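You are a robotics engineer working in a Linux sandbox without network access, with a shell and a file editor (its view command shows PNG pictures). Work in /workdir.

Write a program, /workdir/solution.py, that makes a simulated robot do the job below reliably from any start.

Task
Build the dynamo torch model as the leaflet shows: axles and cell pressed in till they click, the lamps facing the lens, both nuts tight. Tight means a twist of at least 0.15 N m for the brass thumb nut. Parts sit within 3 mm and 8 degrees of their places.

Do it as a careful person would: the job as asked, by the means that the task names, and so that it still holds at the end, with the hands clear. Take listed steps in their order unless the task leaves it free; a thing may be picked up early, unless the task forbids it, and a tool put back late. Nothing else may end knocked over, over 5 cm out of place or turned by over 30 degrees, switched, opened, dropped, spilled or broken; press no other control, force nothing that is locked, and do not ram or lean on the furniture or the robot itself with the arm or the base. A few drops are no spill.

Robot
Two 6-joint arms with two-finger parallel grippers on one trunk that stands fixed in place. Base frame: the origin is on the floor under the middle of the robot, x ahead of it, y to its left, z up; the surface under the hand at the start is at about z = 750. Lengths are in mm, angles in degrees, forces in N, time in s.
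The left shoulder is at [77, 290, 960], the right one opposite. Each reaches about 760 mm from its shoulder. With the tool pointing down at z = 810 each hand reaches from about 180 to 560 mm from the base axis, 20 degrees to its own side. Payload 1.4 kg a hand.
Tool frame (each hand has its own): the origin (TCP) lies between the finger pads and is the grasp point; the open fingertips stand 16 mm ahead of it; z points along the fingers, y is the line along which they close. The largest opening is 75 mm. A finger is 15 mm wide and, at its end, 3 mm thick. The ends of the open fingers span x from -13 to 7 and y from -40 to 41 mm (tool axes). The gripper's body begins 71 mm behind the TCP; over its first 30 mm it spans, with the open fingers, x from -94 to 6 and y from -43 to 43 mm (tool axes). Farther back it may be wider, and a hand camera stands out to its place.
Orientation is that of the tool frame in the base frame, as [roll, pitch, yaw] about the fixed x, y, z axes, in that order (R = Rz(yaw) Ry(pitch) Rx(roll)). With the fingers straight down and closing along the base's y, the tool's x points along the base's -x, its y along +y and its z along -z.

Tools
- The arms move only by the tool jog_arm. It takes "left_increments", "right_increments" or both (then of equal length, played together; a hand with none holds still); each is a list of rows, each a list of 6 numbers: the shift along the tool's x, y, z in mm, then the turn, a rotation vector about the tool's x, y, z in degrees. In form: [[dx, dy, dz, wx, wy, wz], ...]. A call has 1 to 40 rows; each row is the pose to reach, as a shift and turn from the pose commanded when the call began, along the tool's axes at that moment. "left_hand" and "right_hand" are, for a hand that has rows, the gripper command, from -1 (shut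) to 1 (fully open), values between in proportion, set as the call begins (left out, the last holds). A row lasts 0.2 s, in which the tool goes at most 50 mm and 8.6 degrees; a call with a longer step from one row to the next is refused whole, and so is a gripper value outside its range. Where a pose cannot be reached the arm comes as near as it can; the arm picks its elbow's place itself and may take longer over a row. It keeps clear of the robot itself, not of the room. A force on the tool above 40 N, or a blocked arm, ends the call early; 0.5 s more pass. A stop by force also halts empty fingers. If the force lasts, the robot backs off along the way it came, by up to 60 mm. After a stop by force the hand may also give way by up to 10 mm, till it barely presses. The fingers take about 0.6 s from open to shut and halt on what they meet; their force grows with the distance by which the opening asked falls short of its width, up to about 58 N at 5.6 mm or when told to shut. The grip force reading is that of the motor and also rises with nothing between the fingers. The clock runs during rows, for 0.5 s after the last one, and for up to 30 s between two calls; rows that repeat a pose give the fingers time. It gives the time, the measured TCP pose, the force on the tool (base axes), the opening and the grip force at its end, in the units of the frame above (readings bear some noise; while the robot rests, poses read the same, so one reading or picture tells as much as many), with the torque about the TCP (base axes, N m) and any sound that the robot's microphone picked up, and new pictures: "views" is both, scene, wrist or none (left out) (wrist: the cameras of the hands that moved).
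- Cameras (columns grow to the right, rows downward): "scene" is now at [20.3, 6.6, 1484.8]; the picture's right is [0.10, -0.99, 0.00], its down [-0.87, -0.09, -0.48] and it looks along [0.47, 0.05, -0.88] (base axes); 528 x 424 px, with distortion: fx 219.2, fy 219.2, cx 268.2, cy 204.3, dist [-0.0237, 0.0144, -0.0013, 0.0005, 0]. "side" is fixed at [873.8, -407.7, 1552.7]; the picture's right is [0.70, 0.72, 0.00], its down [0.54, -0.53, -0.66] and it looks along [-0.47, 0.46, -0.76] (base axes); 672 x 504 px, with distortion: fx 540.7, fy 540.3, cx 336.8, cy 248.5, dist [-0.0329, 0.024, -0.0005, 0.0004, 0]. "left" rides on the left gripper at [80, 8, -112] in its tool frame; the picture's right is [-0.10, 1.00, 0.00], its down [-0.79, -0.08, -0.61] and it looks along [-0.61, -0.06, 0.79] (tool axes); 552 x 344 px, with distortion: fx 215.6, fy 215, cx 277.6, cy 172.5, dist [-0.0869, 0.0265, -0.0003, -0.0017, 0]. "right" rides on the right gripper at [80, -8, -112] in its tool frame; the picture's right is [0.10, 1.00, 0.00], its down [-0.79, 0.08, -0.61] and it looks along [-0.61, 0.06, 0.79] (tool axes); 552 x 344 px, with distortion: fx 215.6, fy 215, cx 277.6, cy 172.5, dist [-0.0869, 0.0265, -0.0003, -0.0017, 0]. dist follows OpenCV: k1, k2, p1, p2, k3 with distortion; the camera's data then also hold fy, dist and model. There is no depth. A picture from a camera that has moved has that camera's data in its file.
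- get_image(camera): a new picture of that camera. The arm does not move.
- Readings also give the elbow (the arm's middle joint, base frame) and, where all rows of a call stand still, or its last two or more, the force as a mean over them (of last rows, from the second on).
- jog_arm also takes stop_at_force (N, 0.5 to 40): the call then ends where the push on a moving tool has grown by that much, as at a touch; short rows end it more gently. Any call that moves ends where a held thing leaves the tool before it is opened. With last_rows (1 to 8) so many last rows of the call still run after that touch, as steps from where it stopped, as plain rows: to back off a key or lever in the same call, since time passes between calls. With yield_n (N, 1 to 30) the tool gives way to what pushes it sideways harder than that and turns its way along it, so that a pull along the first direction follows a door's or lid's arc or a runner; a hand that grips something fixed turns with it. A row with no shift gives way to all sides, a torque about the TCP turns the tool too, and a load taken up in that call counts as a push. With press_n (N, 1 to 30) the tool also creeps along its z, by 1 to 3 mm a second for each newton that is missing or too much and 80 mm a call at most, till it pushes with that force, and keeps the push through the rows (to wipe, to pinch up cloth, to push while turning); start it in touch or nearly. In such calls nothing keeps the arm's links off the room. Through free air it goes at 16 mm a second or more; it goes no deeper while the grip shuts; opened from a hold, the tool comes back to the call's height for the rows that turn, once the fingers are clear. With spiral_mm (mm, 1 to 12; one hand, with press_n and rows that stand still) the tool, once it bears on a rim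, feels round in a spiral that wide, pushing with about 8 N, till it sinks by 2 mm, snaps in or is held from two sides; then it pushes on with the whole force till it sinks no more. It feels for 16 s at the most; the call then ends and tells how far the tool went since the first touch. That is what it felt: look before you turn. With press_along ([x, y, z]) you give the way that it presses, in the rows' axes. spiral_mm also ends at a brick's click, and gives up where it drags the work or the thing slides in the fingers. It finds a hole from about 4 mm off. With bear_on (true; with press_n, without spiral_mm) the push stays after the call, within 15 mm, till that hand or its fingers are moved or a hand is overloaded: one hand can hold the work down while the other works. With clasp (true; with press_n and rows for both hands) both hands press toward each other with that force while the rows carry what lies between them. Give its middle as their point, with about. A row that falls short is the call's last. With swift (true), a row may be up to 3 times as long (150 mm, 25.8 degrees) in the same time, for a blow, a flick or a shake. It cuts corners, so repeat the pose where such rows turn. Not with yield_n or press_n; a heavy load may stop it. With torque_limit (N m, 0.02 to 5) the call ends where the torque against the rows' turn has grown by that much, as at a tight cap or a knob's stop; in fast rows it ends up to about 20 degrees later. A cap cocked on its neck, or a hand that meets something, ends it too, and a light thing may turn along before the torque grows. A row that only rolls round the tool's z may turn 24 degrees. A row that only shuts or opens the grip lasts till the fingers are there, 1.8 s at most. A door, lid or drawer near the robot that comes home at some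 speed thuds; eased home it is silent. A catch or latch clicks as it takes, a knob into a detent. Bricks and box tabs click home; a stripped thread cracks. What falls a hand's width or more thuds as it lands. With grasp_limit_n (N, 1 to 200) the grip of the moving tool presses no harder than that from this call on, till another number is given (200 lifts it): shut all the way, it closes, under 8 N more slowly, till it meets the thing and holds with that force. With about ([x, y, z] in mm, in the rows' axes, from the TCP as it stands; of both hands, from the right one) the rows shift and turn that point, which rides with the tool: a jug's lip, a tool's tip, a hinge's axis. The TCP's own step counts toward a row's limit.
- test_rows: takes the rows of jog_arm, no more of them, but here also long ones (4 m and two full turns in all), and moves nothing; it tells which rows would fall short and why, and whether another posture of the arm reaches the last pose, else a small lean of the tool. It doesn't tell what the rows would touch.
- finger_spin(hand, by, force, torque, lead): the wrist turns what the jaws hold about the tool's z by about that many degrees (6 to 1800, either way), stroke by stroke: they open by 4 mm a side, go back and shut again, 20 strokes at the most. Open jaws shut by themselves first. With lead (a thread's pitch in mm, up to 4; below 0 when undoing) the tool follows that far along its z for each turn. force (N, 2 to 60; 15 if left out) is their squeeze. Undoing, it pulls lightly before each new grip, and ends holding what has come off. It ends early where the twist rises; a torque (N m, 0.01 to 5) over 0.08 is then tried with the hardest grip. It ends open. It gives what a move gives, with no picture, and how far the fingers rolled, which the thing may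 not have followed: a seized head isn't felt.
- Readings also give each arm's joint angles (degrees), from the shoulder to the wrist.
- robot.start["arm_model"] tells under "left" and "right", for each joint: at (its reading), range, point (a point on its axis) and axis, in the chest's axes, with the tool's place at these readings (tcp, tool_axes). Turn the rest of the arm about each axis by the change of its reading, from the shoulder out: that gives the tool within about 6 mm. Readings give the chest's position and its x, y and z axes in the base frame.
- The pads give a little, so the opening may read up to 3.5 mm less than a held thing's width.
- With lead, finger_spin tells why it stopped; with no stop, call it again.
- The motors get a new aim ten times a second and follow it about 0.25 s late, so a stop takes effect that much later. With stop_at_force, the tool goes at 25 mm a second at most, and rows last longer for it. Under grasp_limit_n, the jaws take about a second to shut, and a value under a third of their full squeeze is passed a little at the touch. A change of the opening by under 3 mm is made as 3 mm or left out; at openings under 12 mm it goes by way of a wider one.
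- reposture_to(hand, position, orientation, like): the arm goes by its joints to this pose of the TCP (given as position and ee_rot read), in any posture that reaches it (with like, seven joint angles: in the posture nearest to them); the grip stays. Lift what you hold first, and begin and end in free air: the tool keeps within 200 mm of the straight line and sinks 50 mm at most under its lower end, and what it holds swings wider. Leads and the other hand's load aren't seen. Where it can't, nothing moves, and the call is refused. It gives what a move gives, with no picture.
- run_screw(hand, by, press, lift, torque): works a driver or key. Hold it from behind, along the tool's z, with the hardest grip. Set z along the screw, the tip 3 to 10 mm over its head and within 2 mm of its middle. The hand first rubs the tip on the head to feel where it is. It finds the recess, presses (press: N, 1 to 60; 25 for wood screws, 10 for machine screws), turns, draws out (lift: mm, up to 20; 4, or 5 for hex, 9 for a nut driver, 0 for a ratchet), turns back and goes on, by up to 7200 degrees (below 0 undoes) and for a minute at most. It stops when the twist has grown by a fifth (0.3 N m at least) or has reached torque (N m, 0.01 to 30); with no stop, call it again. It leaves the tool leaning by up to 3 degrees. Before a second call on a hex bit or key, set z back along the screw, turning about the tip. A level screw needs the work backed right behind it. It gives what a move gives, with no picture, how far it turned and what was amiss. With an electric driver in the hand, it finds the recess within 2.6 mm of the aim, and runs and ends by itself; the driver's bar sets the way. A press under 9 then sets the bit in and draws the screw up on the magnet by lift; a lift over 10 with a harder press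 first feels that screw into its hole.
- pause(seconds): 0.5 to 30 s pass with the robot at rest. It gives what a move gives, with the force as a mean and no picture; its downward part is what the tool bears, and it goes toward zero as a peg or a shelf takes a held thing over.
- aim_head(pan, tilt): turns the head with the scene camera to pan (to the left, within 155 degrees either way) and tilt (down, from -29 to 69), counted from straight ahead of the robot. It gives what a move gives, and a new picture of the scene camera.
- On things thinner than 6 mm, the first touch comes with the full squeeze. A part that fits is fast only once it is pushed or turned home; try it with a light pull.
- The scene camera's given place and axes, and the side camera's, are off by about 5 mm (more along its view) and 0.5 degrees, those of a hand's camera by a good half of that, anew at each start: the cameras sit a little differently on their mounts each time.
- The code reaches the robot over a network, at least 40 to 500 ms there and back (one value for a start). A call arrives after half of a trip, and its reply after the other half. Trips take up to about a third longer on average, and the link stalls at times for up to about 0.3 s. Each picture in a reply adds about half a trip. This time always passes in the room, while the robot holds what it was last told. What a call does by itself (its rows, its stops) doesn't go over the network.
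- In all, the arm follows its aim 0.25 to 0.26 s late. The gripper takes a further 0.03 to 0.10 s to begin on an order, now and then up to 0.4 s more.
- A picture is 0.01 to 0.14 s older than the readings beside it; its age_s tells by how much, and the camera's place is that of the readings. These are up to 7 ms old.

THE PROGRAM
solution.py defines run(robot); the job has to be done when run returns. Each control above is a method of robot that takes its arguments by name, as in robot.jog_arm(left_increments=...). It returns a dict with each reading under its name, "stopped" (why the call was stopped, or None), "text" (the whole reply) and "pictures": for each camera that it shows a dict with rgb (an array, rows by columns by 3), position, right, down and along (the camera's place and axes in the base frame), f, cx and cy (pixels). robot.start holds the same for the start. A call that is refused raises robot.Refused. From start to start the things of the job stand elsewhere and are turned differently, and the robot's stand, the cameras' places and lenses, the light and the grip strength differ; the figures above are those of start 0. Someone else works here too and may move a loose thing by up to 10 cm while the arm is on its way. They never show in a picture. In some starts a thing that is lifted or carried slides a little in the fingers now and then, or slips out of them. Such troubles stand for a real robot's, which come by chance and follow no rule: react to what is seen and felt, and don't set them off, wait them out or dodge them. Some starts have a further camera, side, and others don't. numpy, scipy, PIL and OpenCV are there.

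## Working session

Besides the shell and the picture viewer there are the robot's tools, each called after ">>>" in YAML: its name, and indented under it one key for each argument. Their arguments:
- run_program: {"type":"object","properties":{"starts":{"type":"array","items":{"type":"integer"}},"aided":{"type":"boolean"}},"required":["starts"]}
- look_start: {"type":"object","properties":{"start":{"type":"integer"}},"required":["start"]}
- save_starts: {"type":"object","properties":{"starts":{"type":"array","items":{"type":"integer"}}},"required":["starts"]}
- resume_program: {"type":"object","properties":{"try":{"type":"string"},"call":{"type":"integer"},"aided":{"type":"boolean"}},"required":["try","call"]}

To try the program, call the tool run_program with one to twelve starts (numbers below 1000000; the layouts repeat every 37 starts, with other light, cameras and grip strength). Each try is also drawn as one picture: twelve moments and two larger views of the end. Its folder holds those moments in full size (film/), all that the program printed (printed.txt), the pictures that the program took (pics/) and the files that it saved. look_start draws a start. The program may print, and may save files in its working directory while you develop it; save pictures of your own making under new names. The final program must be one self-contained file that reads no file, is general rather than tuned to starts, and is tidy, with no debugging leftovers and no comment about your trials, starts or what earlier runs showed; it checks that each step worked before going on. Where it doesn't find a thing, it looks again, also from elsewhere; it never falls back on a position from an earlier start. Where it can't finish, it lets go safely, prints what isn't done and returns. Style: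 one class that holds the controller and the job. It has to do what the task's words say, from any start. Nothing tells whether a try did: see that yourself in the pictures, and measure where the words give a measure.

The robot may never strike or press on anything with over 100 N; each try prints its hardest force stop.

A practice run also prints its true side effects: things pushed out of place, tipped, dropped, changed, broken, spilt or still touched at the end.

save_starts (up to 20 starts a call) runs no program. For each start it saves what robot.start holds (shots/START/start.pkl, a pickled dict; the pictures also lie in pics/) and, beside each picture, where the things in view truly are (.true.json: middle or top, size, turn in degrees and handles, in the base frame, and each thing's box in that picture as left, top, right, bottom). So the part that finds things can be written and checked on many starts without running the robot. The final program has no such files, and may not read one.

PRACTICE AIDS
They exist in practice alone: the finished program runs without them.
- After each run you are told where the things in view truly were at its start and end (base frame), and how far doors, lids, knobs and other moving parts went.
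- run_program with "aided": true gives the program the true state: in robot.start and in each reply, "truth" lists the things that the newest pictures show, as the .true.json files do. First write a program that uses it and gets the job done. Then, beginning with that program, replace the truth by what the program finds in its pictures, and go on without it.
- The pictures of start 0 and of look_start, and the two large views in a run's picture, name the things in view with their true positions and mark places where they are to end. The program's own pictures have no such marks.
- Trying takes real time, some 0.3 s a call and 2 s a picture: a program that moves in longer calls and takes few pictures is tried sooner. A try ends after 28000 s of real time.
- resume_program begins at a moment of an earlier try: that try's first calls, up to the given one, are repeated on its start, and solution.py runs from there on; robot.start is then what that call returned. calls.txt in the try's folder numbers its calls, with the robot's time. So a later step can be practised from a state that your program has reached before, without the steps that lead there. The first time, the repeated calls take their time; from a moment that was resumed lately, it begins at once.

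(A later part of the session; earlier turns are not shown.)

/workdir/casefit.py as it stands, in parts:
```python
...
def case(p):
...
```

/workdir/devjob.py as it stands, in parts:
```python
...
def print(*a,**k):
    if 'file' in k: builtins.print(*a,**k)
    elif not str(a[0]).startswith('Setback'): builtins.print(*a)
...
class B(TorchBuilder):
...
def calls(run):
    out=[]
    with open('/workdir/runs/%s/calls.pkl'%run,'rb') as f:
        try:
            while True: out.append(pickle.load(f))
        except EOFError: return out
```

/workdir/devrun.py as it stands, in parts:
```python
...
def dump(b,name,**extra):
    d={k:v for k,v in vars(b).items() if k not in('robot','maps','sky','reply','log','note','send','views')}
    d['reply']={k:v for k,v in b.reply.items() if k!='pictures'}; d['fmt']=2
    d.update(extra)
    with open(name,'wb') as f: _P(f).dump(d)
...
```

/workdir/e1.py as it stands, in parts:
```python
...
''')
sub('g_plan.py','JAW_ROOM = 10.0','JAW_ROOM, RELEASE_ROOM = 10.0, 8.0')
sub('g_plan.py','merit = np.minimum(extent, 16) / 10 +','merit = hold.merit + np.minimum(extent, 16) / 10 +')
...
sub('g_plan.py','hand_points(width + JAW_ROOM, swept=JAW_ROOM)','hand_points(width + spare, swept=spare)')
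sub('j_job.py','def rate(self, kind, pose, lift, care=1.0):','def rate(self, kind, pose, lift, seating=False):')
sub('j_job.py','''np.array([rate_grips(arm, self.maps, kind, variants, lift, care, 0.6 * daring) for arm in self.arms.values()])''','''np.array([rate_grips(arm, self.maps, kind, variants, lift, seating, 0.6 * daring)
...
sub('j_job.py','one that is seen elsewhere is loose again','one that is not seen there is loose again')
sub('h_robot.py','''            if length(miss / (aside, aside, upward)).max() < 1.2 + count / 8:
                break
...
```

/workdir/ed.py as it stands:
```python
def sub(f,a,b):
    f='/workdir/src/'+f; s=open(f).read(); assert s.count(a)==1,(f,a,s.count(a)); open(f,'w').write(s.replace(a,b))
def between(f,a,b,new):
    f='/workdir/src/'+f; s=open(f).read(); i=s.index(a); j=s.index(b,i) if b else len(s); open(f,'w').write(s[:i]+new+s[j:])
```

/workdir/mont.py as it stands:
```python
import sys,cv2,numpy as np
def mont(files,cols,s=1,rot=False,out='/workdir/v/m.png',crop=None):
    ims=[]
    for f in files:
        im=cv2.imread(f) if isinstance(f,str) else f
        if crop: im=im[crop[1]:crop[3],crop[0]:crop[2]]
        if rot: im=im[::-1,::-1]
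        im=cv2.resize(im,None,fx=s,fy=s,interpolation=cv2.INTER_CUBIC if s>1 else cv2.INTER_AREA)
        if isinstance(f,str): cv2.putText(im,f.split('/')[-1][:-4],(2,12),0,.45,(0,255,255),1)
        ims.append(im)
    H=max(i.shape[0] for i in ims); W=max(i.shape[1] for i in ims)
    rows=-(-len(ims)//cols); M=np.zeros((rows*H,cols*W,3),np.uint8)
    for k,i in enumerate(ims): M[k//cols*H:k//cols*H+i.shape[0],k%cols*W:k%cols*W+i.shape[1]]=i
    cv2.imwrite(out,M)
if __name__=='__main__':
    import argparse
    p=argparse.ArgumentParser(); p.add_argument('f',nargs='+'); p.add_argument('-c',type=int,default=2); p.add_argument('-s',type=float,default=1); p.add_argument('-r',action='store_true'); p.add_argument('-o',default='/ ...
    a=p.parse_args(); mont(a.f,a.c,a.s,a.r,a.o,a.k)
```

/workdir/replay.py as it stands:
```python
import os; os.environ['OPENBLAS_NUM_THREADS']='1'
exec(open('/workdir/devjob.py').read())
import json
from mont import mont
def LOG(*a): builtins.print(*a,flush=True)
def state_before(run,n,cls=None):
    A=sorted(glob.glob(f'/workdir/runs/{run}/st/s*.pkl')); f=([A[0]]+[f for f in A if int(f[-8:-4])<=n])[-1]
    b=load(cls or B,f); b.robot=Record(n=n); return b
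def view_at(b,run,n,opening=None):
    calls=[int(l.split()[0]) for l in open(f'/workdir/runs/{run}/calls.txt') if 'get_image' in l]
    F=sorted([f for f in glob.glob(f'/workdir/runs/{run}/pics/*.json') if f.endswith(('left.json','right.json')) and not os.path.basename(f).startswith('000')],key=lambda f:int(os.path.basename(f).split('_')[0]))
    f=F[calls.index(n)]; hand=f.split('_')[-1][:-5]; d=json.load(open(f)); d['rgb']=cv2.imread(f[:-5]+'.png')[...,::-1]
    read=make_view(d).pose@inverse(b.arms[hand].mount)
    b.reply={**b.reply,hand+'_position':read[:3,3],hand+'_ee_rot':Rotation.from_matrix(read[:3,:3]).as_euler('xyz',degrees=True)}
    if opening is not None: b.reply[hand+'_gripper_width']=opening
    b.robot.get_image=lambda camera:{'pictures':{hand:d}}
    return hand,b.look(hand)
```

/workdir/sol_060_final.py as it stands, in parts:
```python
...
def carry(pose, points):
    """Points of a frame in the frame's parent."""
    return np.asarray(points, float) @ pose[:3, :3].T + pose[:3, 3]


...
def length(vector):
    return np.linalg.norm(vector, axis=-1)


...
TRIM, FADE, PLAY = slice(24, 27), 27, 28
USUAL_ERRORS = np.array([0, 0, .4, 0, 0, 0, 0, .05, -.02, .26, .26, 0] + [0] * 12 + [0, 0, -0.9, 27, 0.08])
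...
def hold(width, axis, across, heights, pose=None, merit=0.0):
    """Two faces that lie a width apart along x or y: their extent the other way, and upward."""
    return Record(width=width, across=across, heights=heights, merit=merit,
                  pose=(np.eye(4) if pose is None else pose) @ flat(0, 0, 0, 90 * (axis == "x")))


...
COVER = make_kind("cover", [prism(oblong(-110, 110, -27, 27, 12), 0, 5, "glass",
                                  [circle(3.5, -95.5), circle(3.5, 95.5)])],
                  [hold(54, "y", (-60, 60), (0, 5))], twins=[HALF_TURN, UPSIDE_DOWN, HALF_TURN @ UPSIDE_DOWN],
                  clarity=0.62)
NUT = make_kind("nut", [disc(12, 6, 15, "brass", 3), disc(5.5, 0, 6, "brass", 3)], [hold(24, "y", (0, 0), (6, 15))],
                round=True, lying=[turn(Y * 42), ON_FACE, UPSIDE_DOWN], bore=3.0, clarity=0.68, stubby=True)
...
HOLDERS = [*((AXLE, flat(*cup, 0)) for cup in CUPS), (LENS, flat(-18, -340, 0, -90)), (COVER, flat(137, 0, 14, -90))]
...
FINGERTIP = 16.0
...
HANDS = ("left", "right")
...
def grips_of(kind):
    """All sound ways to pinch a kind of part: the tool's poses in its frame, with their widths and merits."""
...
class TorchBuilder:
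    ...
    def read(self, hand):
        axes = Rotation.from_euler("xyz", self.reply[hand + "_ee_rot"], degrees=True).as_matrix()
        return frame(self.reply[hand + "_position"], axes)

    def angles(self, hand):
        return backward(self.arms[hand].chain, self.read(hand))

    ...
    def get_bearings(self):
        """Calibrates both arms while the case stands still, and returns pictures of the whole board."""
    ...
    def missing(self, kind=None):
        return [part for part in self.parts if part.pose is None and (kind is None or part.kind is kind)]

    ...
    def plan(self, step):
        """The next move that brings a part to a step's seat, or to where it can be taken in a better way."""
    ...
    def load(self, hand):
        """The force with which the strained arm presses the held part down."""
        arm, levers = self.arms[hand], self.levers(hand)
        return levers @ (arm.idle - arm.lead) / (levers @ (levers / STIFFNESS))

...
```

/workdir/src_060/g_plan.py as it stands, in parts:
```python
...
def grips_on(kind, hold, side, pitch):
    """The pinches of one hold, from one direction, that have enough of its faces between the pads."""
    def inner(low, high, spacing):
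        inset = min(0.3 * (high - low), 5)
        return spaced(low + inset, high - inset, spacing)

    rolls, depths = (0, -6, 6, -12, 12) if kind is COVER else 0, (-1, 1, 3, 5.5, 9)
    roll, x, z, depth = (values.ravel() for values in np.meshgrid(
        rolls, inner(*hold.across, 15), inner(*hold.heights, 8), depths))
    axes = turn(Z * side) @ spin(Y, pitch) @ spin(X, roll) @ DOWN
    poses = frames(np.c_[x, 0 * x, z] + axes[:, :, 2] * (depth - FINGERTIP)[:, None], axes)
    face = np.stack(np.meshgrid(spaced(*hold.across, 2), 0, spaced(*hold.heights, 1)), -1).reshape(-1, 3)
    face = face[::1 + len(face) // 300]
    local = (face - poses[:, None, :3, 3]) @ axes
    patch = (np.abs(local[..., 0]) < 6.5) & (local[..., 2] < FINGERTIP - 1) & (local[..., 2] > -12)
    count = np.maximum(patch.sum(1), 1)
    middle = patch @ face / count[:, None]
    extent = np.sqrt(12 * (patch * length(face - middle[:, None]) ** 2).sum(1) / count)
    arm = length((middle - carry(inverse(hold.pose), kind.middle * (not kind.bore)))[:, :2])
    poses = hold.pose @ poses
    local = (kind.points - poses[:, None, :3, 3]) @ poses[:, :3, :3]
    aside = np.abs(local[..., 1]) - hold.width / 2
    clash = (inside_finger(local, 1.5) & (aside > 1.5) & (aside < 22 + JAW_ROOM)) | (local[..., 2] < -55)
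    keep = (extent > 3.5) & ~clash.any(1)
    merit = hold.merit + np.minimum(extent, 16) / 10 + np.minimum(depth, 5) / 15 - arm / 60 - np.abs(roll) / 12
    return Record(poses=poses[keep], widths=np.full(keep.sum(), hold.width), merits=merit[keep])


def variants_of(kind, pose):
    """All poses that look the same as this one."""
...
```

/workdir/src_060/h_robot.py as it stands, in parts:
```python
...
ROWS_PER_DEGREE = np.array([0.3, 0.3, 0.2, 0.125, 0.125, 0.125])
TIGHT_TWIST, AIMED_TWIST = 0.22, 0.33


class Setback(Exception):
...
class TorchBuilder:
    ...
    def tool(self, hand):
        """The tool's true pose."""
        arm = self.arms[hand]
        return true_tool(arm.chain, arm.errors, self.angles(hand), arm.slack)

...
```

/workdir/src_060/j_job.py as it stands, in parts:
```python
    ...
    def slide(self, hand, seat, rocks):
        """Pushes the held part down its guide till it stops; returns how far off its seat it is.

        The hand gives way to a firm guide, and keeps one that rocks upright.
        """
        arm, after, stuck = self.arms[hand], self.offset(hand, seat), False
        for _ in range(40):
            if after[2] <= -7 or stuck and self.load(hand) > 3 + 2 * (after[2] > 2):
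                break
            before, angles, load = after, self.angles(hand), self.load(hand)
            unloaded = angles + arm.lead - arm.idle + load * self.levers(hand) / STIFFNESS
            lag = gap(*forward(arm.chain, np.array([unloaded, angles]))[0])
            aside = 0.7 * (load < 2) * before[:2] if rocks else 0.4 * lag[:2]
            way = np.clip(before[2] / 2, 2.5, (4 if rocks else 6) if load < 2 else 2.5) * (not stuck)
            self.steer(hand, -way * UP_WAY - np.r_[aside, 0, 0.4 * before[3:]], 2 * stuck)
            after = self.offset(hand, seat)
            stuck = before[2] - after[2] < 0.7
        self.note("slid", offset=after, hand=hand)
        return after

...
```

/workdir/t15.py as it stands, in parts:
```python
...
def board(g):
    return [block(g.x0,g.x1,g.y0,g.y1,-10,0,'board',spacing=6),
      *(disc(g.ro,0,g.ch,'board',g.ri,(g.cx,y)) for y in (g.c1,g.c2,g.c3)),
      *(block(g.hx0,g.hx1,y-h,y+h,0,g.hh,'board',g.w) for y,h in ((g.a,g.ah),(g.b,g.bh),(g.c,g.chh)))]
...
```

View /workdir/v/m.png

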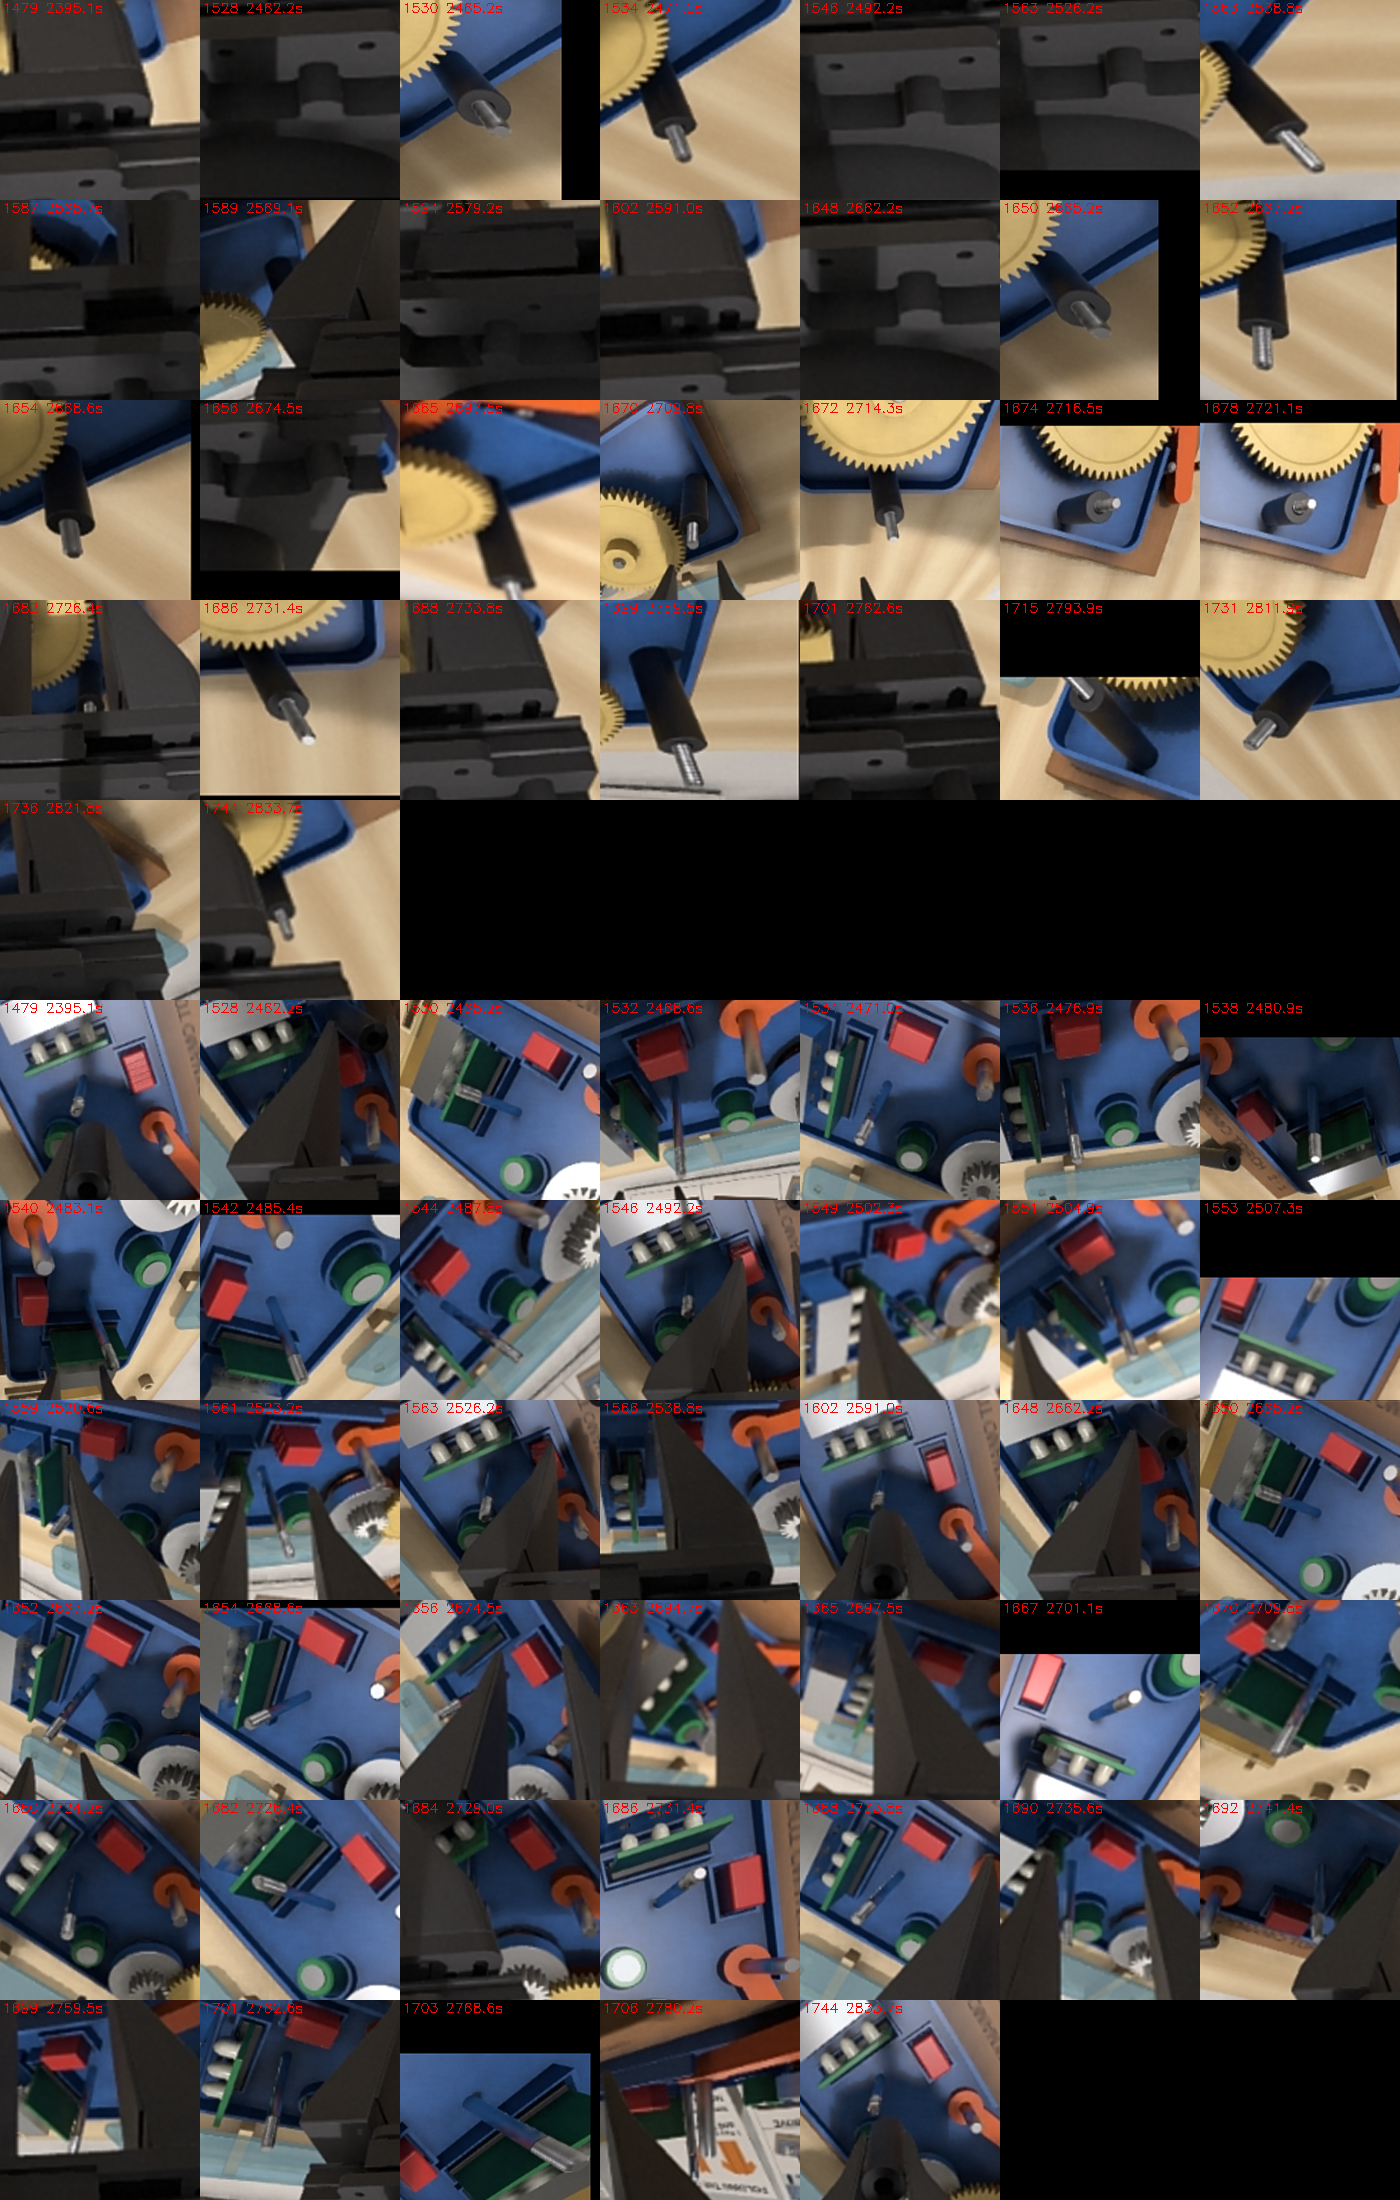

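```bash
cd /workdir && cat > rebuild.py <<'E'
"""rebuild(run): the calibrated builder of a final-file run, from its pictures"""
exec(open('/workdir/replay.py').read())
def pictures_of(run):
    L=[l.split() for l in open(f'/workdir/runs/{run}/calls.txt')]
    F=sorted([f for f in glob.glob(f'/workdir/runs/{run}/pics/*.json') if not os.path.basename(f).startswith('000')],key=lambda f:int(os.path.basename(f).split('_')[0]))
    W=[f for f in F if f.endswith(('left.json','right.json'))]
    return [(int(l[0]),float(l[1]),f.split('_')[-1][:-5]) for l,f in zip([l for l in L if l[3]=='get_image'],W)],[f for f in F if f.endswith('scene.json')]
def rebuild(run):
    start=pickle.load(open('/workdir/shots/%s/start.pkl'%run.split('start')[1],'rb')); W,S=pictures_of(run)
    d=json.load(open(S[0])); d['rgb']=cv2.imread(S[0][:-5]+'.png')[...,::-1]
    b=B(Record(start=start,n=0,aim_head=lambda **k:{'pictures':{'scene':d}})); b.note=lambda *a,**k:None
    b.follow=b.travel=lambda *a,**k:None; b.survey=lambda *a:[]
    queue={h:[n for n,t,x in W if x==h] for h in HANDS}
    def visit(hand,poses):
        before=b.angles(hand)[0]; view_at(b,run,queue[hand].pop(0),75); arm=b.arms[hand]
        arm.slack=np.clip(arm.slack+(b.angles(hand)[0]-before)/USUAL_ERRORS[PLAY],-1,1)
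    b.visit=visit; b.get_bearings()
    for k in ('follow','travel','survey','visit','note'): delattr(b,k)
    return b
def fill(b,upto):
    for step,part in list(zip(b.steps,b.parts))[:upto]: part.pose,part.step,step.part,step.done=b.case@step.seat,step,part,True
if __name__=='__main__':
    for s in sys.argv[1:]:
        run='060_start'+s; b=rebuild(run); os.makedirs(f'runs/{run}/st',exist_ok=True); dump(b,f'runs/{run}/st/s0000.pkl'); print(run,b.case[:3,3],b.board[:3,3])
E
(python rebuild.py 220 217 & python rebuild.py 222; wait) 2>&1 | tail
```

```text
060_start222 [448.57 101.4  760.  ] [448.12 100.13 760.  ]
060_start220 [399.89  91.8  760.  ] [445.54 101.36 760.  ]
060_start217 [402.12  43.83 760.  ] [401.9   43.31 760.  ]
```

```bash
cd /workdir && cat > t144.py <<'E'
import glob,re,numpy as np,collections
R=collections.defaultdict(list)
for f in sorted(glob.glob('runs/05[0468]*/log.txt')):
    kind=None; last=None
    for l in open(f):
        m=re.search(r'STEP \d+ (.*) try',l)
        if m: kind=m[1]
        m=re.search(r' pressed \[(.*?)\]',l)
        if m: last=[np.hypot(*np.array(m[1].split(),float)[:2]),True,f[5:17]]; R[kind].append(last)
        if 'SETBACK' in l and ('seat' in l) and last: last[1]=False
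for k,v in R.items(): print(k,'ok',np.sort([x[0] for x in v if x[1]])[-6:].round(1),'median %.1f'%np.median([x[0] for x in v]),'bad',[(round(x[0],1),x[2]) for x in v if not x[1]])
E
python t144.py; cat > t145.py <<'E'
exec(open('/workdir/rebuild.py').read().split("if __name__")[0])
def show(name,b):
    b.note=lambda *a,**k:None; b.setbacks=0
    try: w=b.plan(b.steps[16])
    except Setback as e: print(name,e); return
    G=grips_of(COVER).poses[w.index]; T=w.start@G; top=carry(w.start,COVER.points)[:,2].max()
    tips=carry(T,np.array([(x,y,16) for y in (-27,27) for x in (-6,7)],float))[:,2].reshape(2,2)
    print(name,w.hand,w.seats,'merit %.1f'%w.merit,'at',w.start[:2,3].round(),'x %.0f roll %.0f pitch %.0f'%(carry(G,12*Z)[0],np.degrees(np.arcsin(T[2,1])),np.degrees(np.arcsin(T[2,0]))),'tips under top',(top-tips).round(1).tolist())
for s in (220,217,222):
    b=state_before('060_start%d'%s,0); fill(b,16); b.parts[16].pose=b.board@[h for k,h in HOLDERS if k is COVER][0]
    for p,h in zip(b.parts[17:],[h for k,h in HOLDERS if k is NUT]): p.pose=b.board@h
    show(s,b)
for run in ['056_start179','056_start152','056_start148','054_start115','050_start109','050_start102','056_start161','056_start157','056_start177']:
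    n=int([l for l in open(f'runs/{run}/log.txt') if 'STEP 16' in l][0].split('#')[1].split()[0]); b=state_before(run,n)
    if not b.missing(COVER): show(run,b)
E
python t145.py
```

```text
axle ok [4.3 4.5 4.5 4.7 4.7 4.8] median 2.3 bad [(np.float64(2.5), '054_start140')]
coil ok [0.8 0.8 0.8 0.9 1.1 2. ] median 0.5 bad []
black pinion ok [0.8 0.9 0.9 1.1 1.1 1.3] median 0.5 bad []
lever ok [0.8 0.9 1.  1.1 1.1 1.3] median 0.5 bad []
flywheel ok [1.2 1.3 1.4 1.8 1.8 2.2] median 0.4 bad []
yellow gear ok [0.8 0.8 0.9 0.9 1.1 1.3] median 0.4 bad []
white pinion ok [1.1 1.2 1.2 1.2 1.3 1.6] median 0.6 bad [(np.float64(0.6), '050_start89/'), (np.float64(0.6), '056_start152'), (np.float64(0.8), '056_start152')]
switch ok [2.  2.  2.1 2.3 2.6 2.7] median 1.1 bad []
cell ok [3.6 3.6 3.8 3.8 3.9 4. ] median 2.3 bad []
lamp board ok [1.8 2.  2.  2.2 2.3 3.2] median 0.8 bad []
lens ok [1.9 2.2 2.3 2.4 2.4 4. ] median 1.1 bad []
sleeve ok [3.1 3.3 3.4 3.8 4.1 6.2] median 1.5 bad []
cover ok [2.6 2.6 2.8 3.2 3.2 3.8] median 1.3 bad []
nut ok [1.8 1.8 2.  2.  2.1 2.4] median 0.7 bad [(np.float64(2.6), '054_start134')]
reflector ok [1.6 1.6 1.7 2.  2.1 2.4] median 1.2 bad []
220 left True merit 2.4 at [583. 101.] x 14 roll -6 pitch 8 tips under top [[4.9, 3.2], [10.5, 8.8]]
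217 left True merit 4.8 at [539.  44.] x 0 roll -0 pitch 8 tips under top [[9.8, 8.1], [9.8, 8.1]]
222 left True merit 3.8 at [585. 100.] x 13 roll -6 pitch 15 tips under top [[5.6, 2.3], [11.1, 7.7]]
056_start179 left True merit 2.0 at [591.  48.] x 28 roll -6 pitch 23 tips under top [[4.2, -0.8], [9.6, 4.6]]
056_start152 left True merit 2.8 at [601.  52.] x -13 roll -5 pitch 23 tips under top [[10.2, 5.1], [14.8, 9.7]]
056_start148 left True merit 3.8 at [589. 102.] x -13 roll -6 pitch 16 tips under top [[8.3, 4.6], [14.2, 10.6]]
054_start115 left True merit 3.0 at [596.  37.] x -13 roll -5 pitch 23 tips under top [[9.0, 3.9], [13.9, 8.9]]
050_start109 left True merit 2.8 at [589. 100.] x 0 roll -6 pitch 8 tips under top [[4.6, 2.9], [10.4, 8.6]]
050_start102 left True merit 3.4 at [539. -10.] x -27 roll 0 pitch 15 tips under top [[10.7, 7.4], [10.4, 7.1]]
056_start161 left True merit 6.3 at [525. 134.] x 0 roll -0 pitch 7 tips under top [[7.9, 6.3], [8.3, 6.6]]
056_start157 left True merit 5.3 at [493.  48.] x -13 roll -0 pitch -7 tips under top [[11.6, 13.3], [12.1, 13.8]]
056_start177 left True merit 6.3 at [492. 139.] x 0 roll -0 pitch 0 tips under top [[7.5, 7.5], [7.8, 7.7]]
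```

```bash
cd /workdir && cat > e61.py <<'E'
from ed import *
sub('g_plan.py','''    rolls, depths = (0, -6, 6, -12, 12) if kind is COVER else 0, (-1, 1, 3, 5.5, 9)
''','''    rolls, depths = ((0, -4, 4, -8, 8), (1, 5, 7.5, 9)) if kind is COVER else (0, (-1, 1, 3, 5.5, 9))
''')
sub('g_plan.py','''    merit = hold.merit + np.minimum(extent, 16) / 10 + np.minimum(depth, 5) / 15 - arm / 60 - np.abs(roll) / 12
''','''    merit = hold.merit + np.minimum(extent, 16) / 10 + np.minimum(depth, 5) / 15 - arm / 60
    if kind is COVER:
        bite = FINGERTIP - ((np.c_[x, 0 * x, 0 * x] + kind.middle - poses[:, :3, 3]) * poses[:, :3, 2]).sum(1)
        merit += np.minimum(bite - 0.5 * np.abs(roll) - 6, 1) / 3 - np.abs(roll) / 20
''')
sub('j_job.py','''            if after[2] <= -7 or stuck and self.load(hand) > 3 + 2 * (after[2] > 2):
''','''            if after[2] <= -7 or length(after[:2]) > ASTRAY or stuck and self.load(hand) > 3 + 2 * (after[2] > 2):
''')
sub('h_robot.py','''TIGHT_TWIST, AIMED_TWIST = 0.22, 0.33
''','''TIGHT_TWIST, AIMED_TWIST = 0.22, 0.33
ASTRAY = 9.0
''')
E
python e61.py && python t145.py; python - <<'E'
import os
exec(open('/workdir/rebuild.py').read().split("if __name__")[0])
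run='060_start222'; W,S=pictures_of(run); b=state_before(run,0)
for T in (989,1226,1302,1335,1397,1438,2754):
    k=max(i for i,w in enumerate(W) if w[1]<T+.5)
    for n,t,h in W[k:k+2]:
        view_at(b,run,n,30); print(T,n,t,h,b.tool(h)[:3,3].round(),b.tool(h)[:3,2],b.angles(h).round())
E
```

```text
220 left True merit 1.7 at [583. 101.] x 14 roll -8 pitch 8 tips under top [[7.4, 5.7], [14.9, 13.2]]
217 left True merit 5.1 at [539.  44.] x -1 roll -0 pitch 8 tips under top [[11.2, 9.5], [11.2, 9.5]]
222 left True merit 4.2 at [585. 100.] x -1 roll -4 pitch 23 tips under top [[11.0, 6.0], [14.5, 9.5]]
056_start179 left True merit 2.0 at [591.  48.] x -2 roll -4 pitch 30 tips under top [[10.8, 4.3], [14.3, 7.8]]
056_start152 left True merit 2.0 at [601.  52.] x -27 roll -3 pitch 23 tips under top [[10.7, 5.6], [13.7, 8.6]]
056_start148 left True merit 3.8 at [589. 102.] x -1 roll -4 pitch 24 tips under top [[13.3, 8.1], [17.3, 12.1]]
054_start115 left True merit 3.1 at [596.  37.] x -12 roll -3 pitch 23 tips under top [[11.7, 6.7], [14.9, 9.9]]
050_start109 left True merit 1.9 at [589. 100.] x -14 roll -8 pitch 8 tips under top [[7.5, 5.8], [15.1, 13.4]]
050_start102 left True merit 3.7 at [539. -10.] x -27 roll 0 pitch 15 tips under top [[12.7, 9.3], [12.4, 9.0]]
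056_start161 left True merit 6.6 at [525. 134.] x 1 roll -0 pitch 7 tips under top [[11.4, 9.7], [11.8, 10.1]]
056_start157 left True merit 5.6 at [493.  48.] x -13 roll -0 pitch -7 tips under top [[11.6, 13.3], [12.1, 13.8]]
056_start177 left True merit 6.7 at [492. 139.] x 0 roll -0 pitch 0 tips under top [[11.0, 11.0], [11.3, 11.2]]
989 656 978.4 left [326. -42. 816.] [ 0.78 -0.14 -0.61] [ 65.  28. 120.  -8. 132.  42.]
989 670 998.7 left [336. 222. 803.] [ 0.19  0.58 -0.8 ] [ 44.  36. 118.  42. 124. -58.]
1226 826 1218.5 right [344. -21. 831.] [-0.14 -0.31 -0.94] [ 42.  47.  72.  76. 100. 107.]
1226 833 1231.2 right [325. -51. 861.] [ 0.46  0.13 -0.88] [ 43.   8. 126.  17. 104.  56.]
1302 866 1287.8 right [335. -37. 861.] [-0.35  0.34 -0.88] [ 37.  34.  88.  61.  63. -69.]
1302 875 1315.5 right [392. -73. 826.] [-0.36  0.5  -0.79] [18. 55. 71. 65. 56. 23.]
1335 879 1321.3 right [314. -55. 838.] [ 0.21  0.24 -0.95] [ 38.  16. 121.  22.  88.  40.]
1335 888 1348.6 right [335. -43. 846.] [-0.13  0.22 -0.97] [36. 35. 90. 51. 77.  9.]
1397 909 1381.2 right [311. -19. 858.] [-0.31 -0.1  -0.94] [  50.   39.   80.   75.   82. -100.]
1397 918 1410.3 right [355. -72. 854.] [ 0.2   0.5  -0.85] [ 25.  16. 121.  16.  70.  30.]
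1438 926 1429.3 left [326. -33. 816.] [ 0.79 -0.07 -0.61] [ 65.  28. 119.  -3. 134.  47.]
1438 943 1452.2 right [334. -52. 859.] [ 0.23  0.42 -0.88] [ 36.  13. 120.  18.  79.   8.]
2754 1692 2741.4 left [549.  27. 880.] [ 0.18 -0.18 -0.97] [  34.   55.   47.   60.   88. -102.]
2754 1699 2759.5 left [337. 105. 844.] [ 0.1  -0.33 -0.94] [ 30.  18. 116.  28.  77.   8.]
```

```bash
cd /workdir && ls && grep -n "def push_home" -A60 src/j_job.py
```

```text
__pycache__
ba0.py
ba1.py
ba2.py
build.py
cal.pkl
casefit.py
core.py
crop.py
cu.py
dev.py
devjob.py
devrun.py
ds.py
e1.py
e2.py
e3.py
e4.py
e5.py
e59.py
e6.py
e60.py
e61.py
e7.py
ed.py
final.py
finalize.py
geo.py
grid.py
head30.py
kin1.py
lg.sh
lib.py
mean_left.pkl
mean_right.pkl
mem.log
mkdev.py
mock.py
mont.py
o1.txt
o1_old.txt
o2.txt
o2_old.txt
p1.py
p2.py
p3.py
pics
plot.py
pm.py
rebuild.py
rect.py
replay.py
rerun.py
runs
shots
sm.py
sol_050_dev.py
sol_054_dev.py
sol_056_dev.py
sol_057_final.py
sol_060_final.py
solution.py
src
src_044
src_046
src_047
src_050
src_054
src_056
src_057
src_060
st1.py
start0
t1.py
t10.py
t100.py
t101.py
t102.py
t103.py
t104.py
t105.py
t106.py
t107.py
t108.py
t109.py
t11.py
t110.py
t111.py
t112.py
t113.py
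t12.py
t120.py
t121.py
t122.py
t123.py
t124.py
t125.py
t126.py
t127.py
t128.py
t13.py
t130.py
t131.py
t132.py
t133.py
t134.py
t135.py
t136.py
t137.py
t138.py
t139.py
t14.py
t140.py
t141.py
t142.py
t143.py
t144.py
t145.py
t15.py
t16.py
t17.py
t18.py
t19.py
t2.py
t20.py
t21.py
t22.py
t23.py
t24.py
t25.py
t26.py
t27.py
t28.py
t29.py
t3.py
t30.py
t31.py
t32.py
t33.py
t34.py
t4.py
t40.py
t41.py
t42.py
t43.py
t44.py
t45.py
t46.py
t47.py
t48.py
t49.py
t5.py
t50.py
t51.py
t52.py
t53.py
t54.py
t55.py
t56.py
t57.py
t58.py
t59.py
t6.py
t60.py
t61.py
t62.py
t63.py
t64.py
t65.py
t66.py
t7.py
t70.py
t71.py
t8.py
t80.py
t81.py
t82.py
t83.py
t84.py
t9.py
t90.py
t91.py
t92.py
t93.py
t94.py
t95.py
t96.py
t97.py
t98.py
t99.py
tab.py
tab2.py
v
295:    def push_home(self, hand, seat, step):
296-        """Brings an engaged part to the end of its travel, past ledges and stop pins; tells whether it may be let go.
297-
298-        A wheel that binds far down on its axle slides on by its own weight once the fingers open.
299-        """
300-        if step.click:
301-            return self.click_in(hand, seat)
302-        height, spins = self.slide(hand, seat, step.rocks)[2], step.rocks and step.kind.round
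303-        for count in range(2 if spins else 5):
304-            if 3 < height < step.travel - 5:
305-                if step.rocks:
306-                    self.straighten(hand, seat)
307-                if not spins and (count or not step.rocks):
308-                    self.wiggle(hand, 4 * step.rocks)
309-                height = self.slide(hand, seat, step.rocks)[2]
310-        return -6.5 < height <= (step.travel - 9 if spins else 1.6 if step.kind is NUT else 3)
311-
312-    def straighten(self, hand, seat):
313-        """Brings an axle that rocks in its socket upright, by itself or by the held part on it."""
314-        self.ease(hand)
315-        for _ in range(4):
316-            offset = self.offset(hand, seat) * SIDE_WAYS
317-            if length(offset) > 1.2:
318-                self.steer(hand, -0.8 * offset)
319-
320-    def look_with_case(self, views, view):
321-        """Adds a picture to earlier ones, which move along as it corrects the case's pose."""
322-        before = self.case
323-        self.check_case(view)
324-        for earlier in views:
325-            move_view(earlier, self.case @ inverse(before))
326-        views.append(view)
327-
328-    def check_lean(self, hand, axle):
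329-        """Measures how an axle leans, as it can rock in its socket; returns the shift of its top."""
330-        views = []
331-        for _ in range(2):
332-            view = self.look_at(hand, carry(axle.pose, 54 * Z), 185, views, around=self.around(axle))
333-            if view is not None:
334-                self.look_with_case(views, view)
335-        upright, around = self.case @ axle.step.seat, self.around(axle)
336-        offsets = make_grid((0, 0), (19, 19), 1).reshape(-1, 3)
337-        offsets[:, 2] = np.sqrt(54 ** 2 - length(offsets) ** 2) - 54
338-        scores = scan(views, AXLE_END, upright, offsets, around, 1.3)
339-        moves = length(offsets - carry(axle.pose, 54 * Z) + carry(upright, 54 * Z))
340-        tops = [offsets[np.argmax(scores - doubt * moves)] for doubt in (0.005, 0.04)]
341-        guesses = [nudge(upright, np.r_[0, 0, 0, np.degrees(np.cross(Z, top) / 54)]) for top in tops]
342-        fit = max((fit_shape(views, AXLE.shape, guess, (0.3, 0.3, 0.01, 2, 2, 0.01), around, (2, 2, 2))
343-                   for guess in guesses + [axle.pose]),
344-                  key=lambda f: f.share - 0.02 * min(length(carry(f.pose, 54 * Z) - carry(axle.pose, 54 * Z)), 11))
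345-        self.note("lean", fit=fit, views=views, around=around, axle=axle)
346-        axle.pose = fit.pose
347-        return (carry(axle.pose, 54 * Z) - carry(upright, 54 * Z)) * (1, 1, 0)
348-
349-    def pinches(self, hand, axis, pitch, opening):
350-        """The poses that pinch an upright axis from above, all round it, and which of them are free and in reach."""
351-        arm, grip = self.arms[hand], frame(11 * Z, turn(Y * pitch) @ DOWN) @ frame((0, 0, 3 - FINGERTIP))
352-        poses = axis @ frames(np.zeros(3), spin(Z, np.arange(0, -360, -5.0))) @ grip
353-        free = clearance(self.maps, arm.chain, poses, hand_points(opening + 2), TIGHT) > 0
354-        for lift in (0, 30):
355-            free &= joint_room(arm.chain, arm.errors, shifted(poses, lift * Z)) > 4
```

```bash
cd /workdir && grep -n "def slide" -A50 src/h_robot.py; grep -n "ASTRAY" src/*.py; grep -n "push_home\|self.slide(" src/*.py
```

```text
src/h_robot.py:13:ASTRAY = 9.0
src/j_job.py:216:            if after[2] <= -7 or length(after[:2]) > ASTRAY or stuck and self.load(hand) > 3 + 2 * (after[2] > 2):
src/j_job.py:269:                if self.push_home(hand, seat, step):
src/j_job.py:295:    def push_home(self, hand, seat, step):
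src/j_job.py:302:        height, spins = self.slide(hand, seat, step.rocks)[2], step.rocks and step.kind.round
src/j_job.py:309:                height = self.slide(hand, seat, step.rocks)[2]
```

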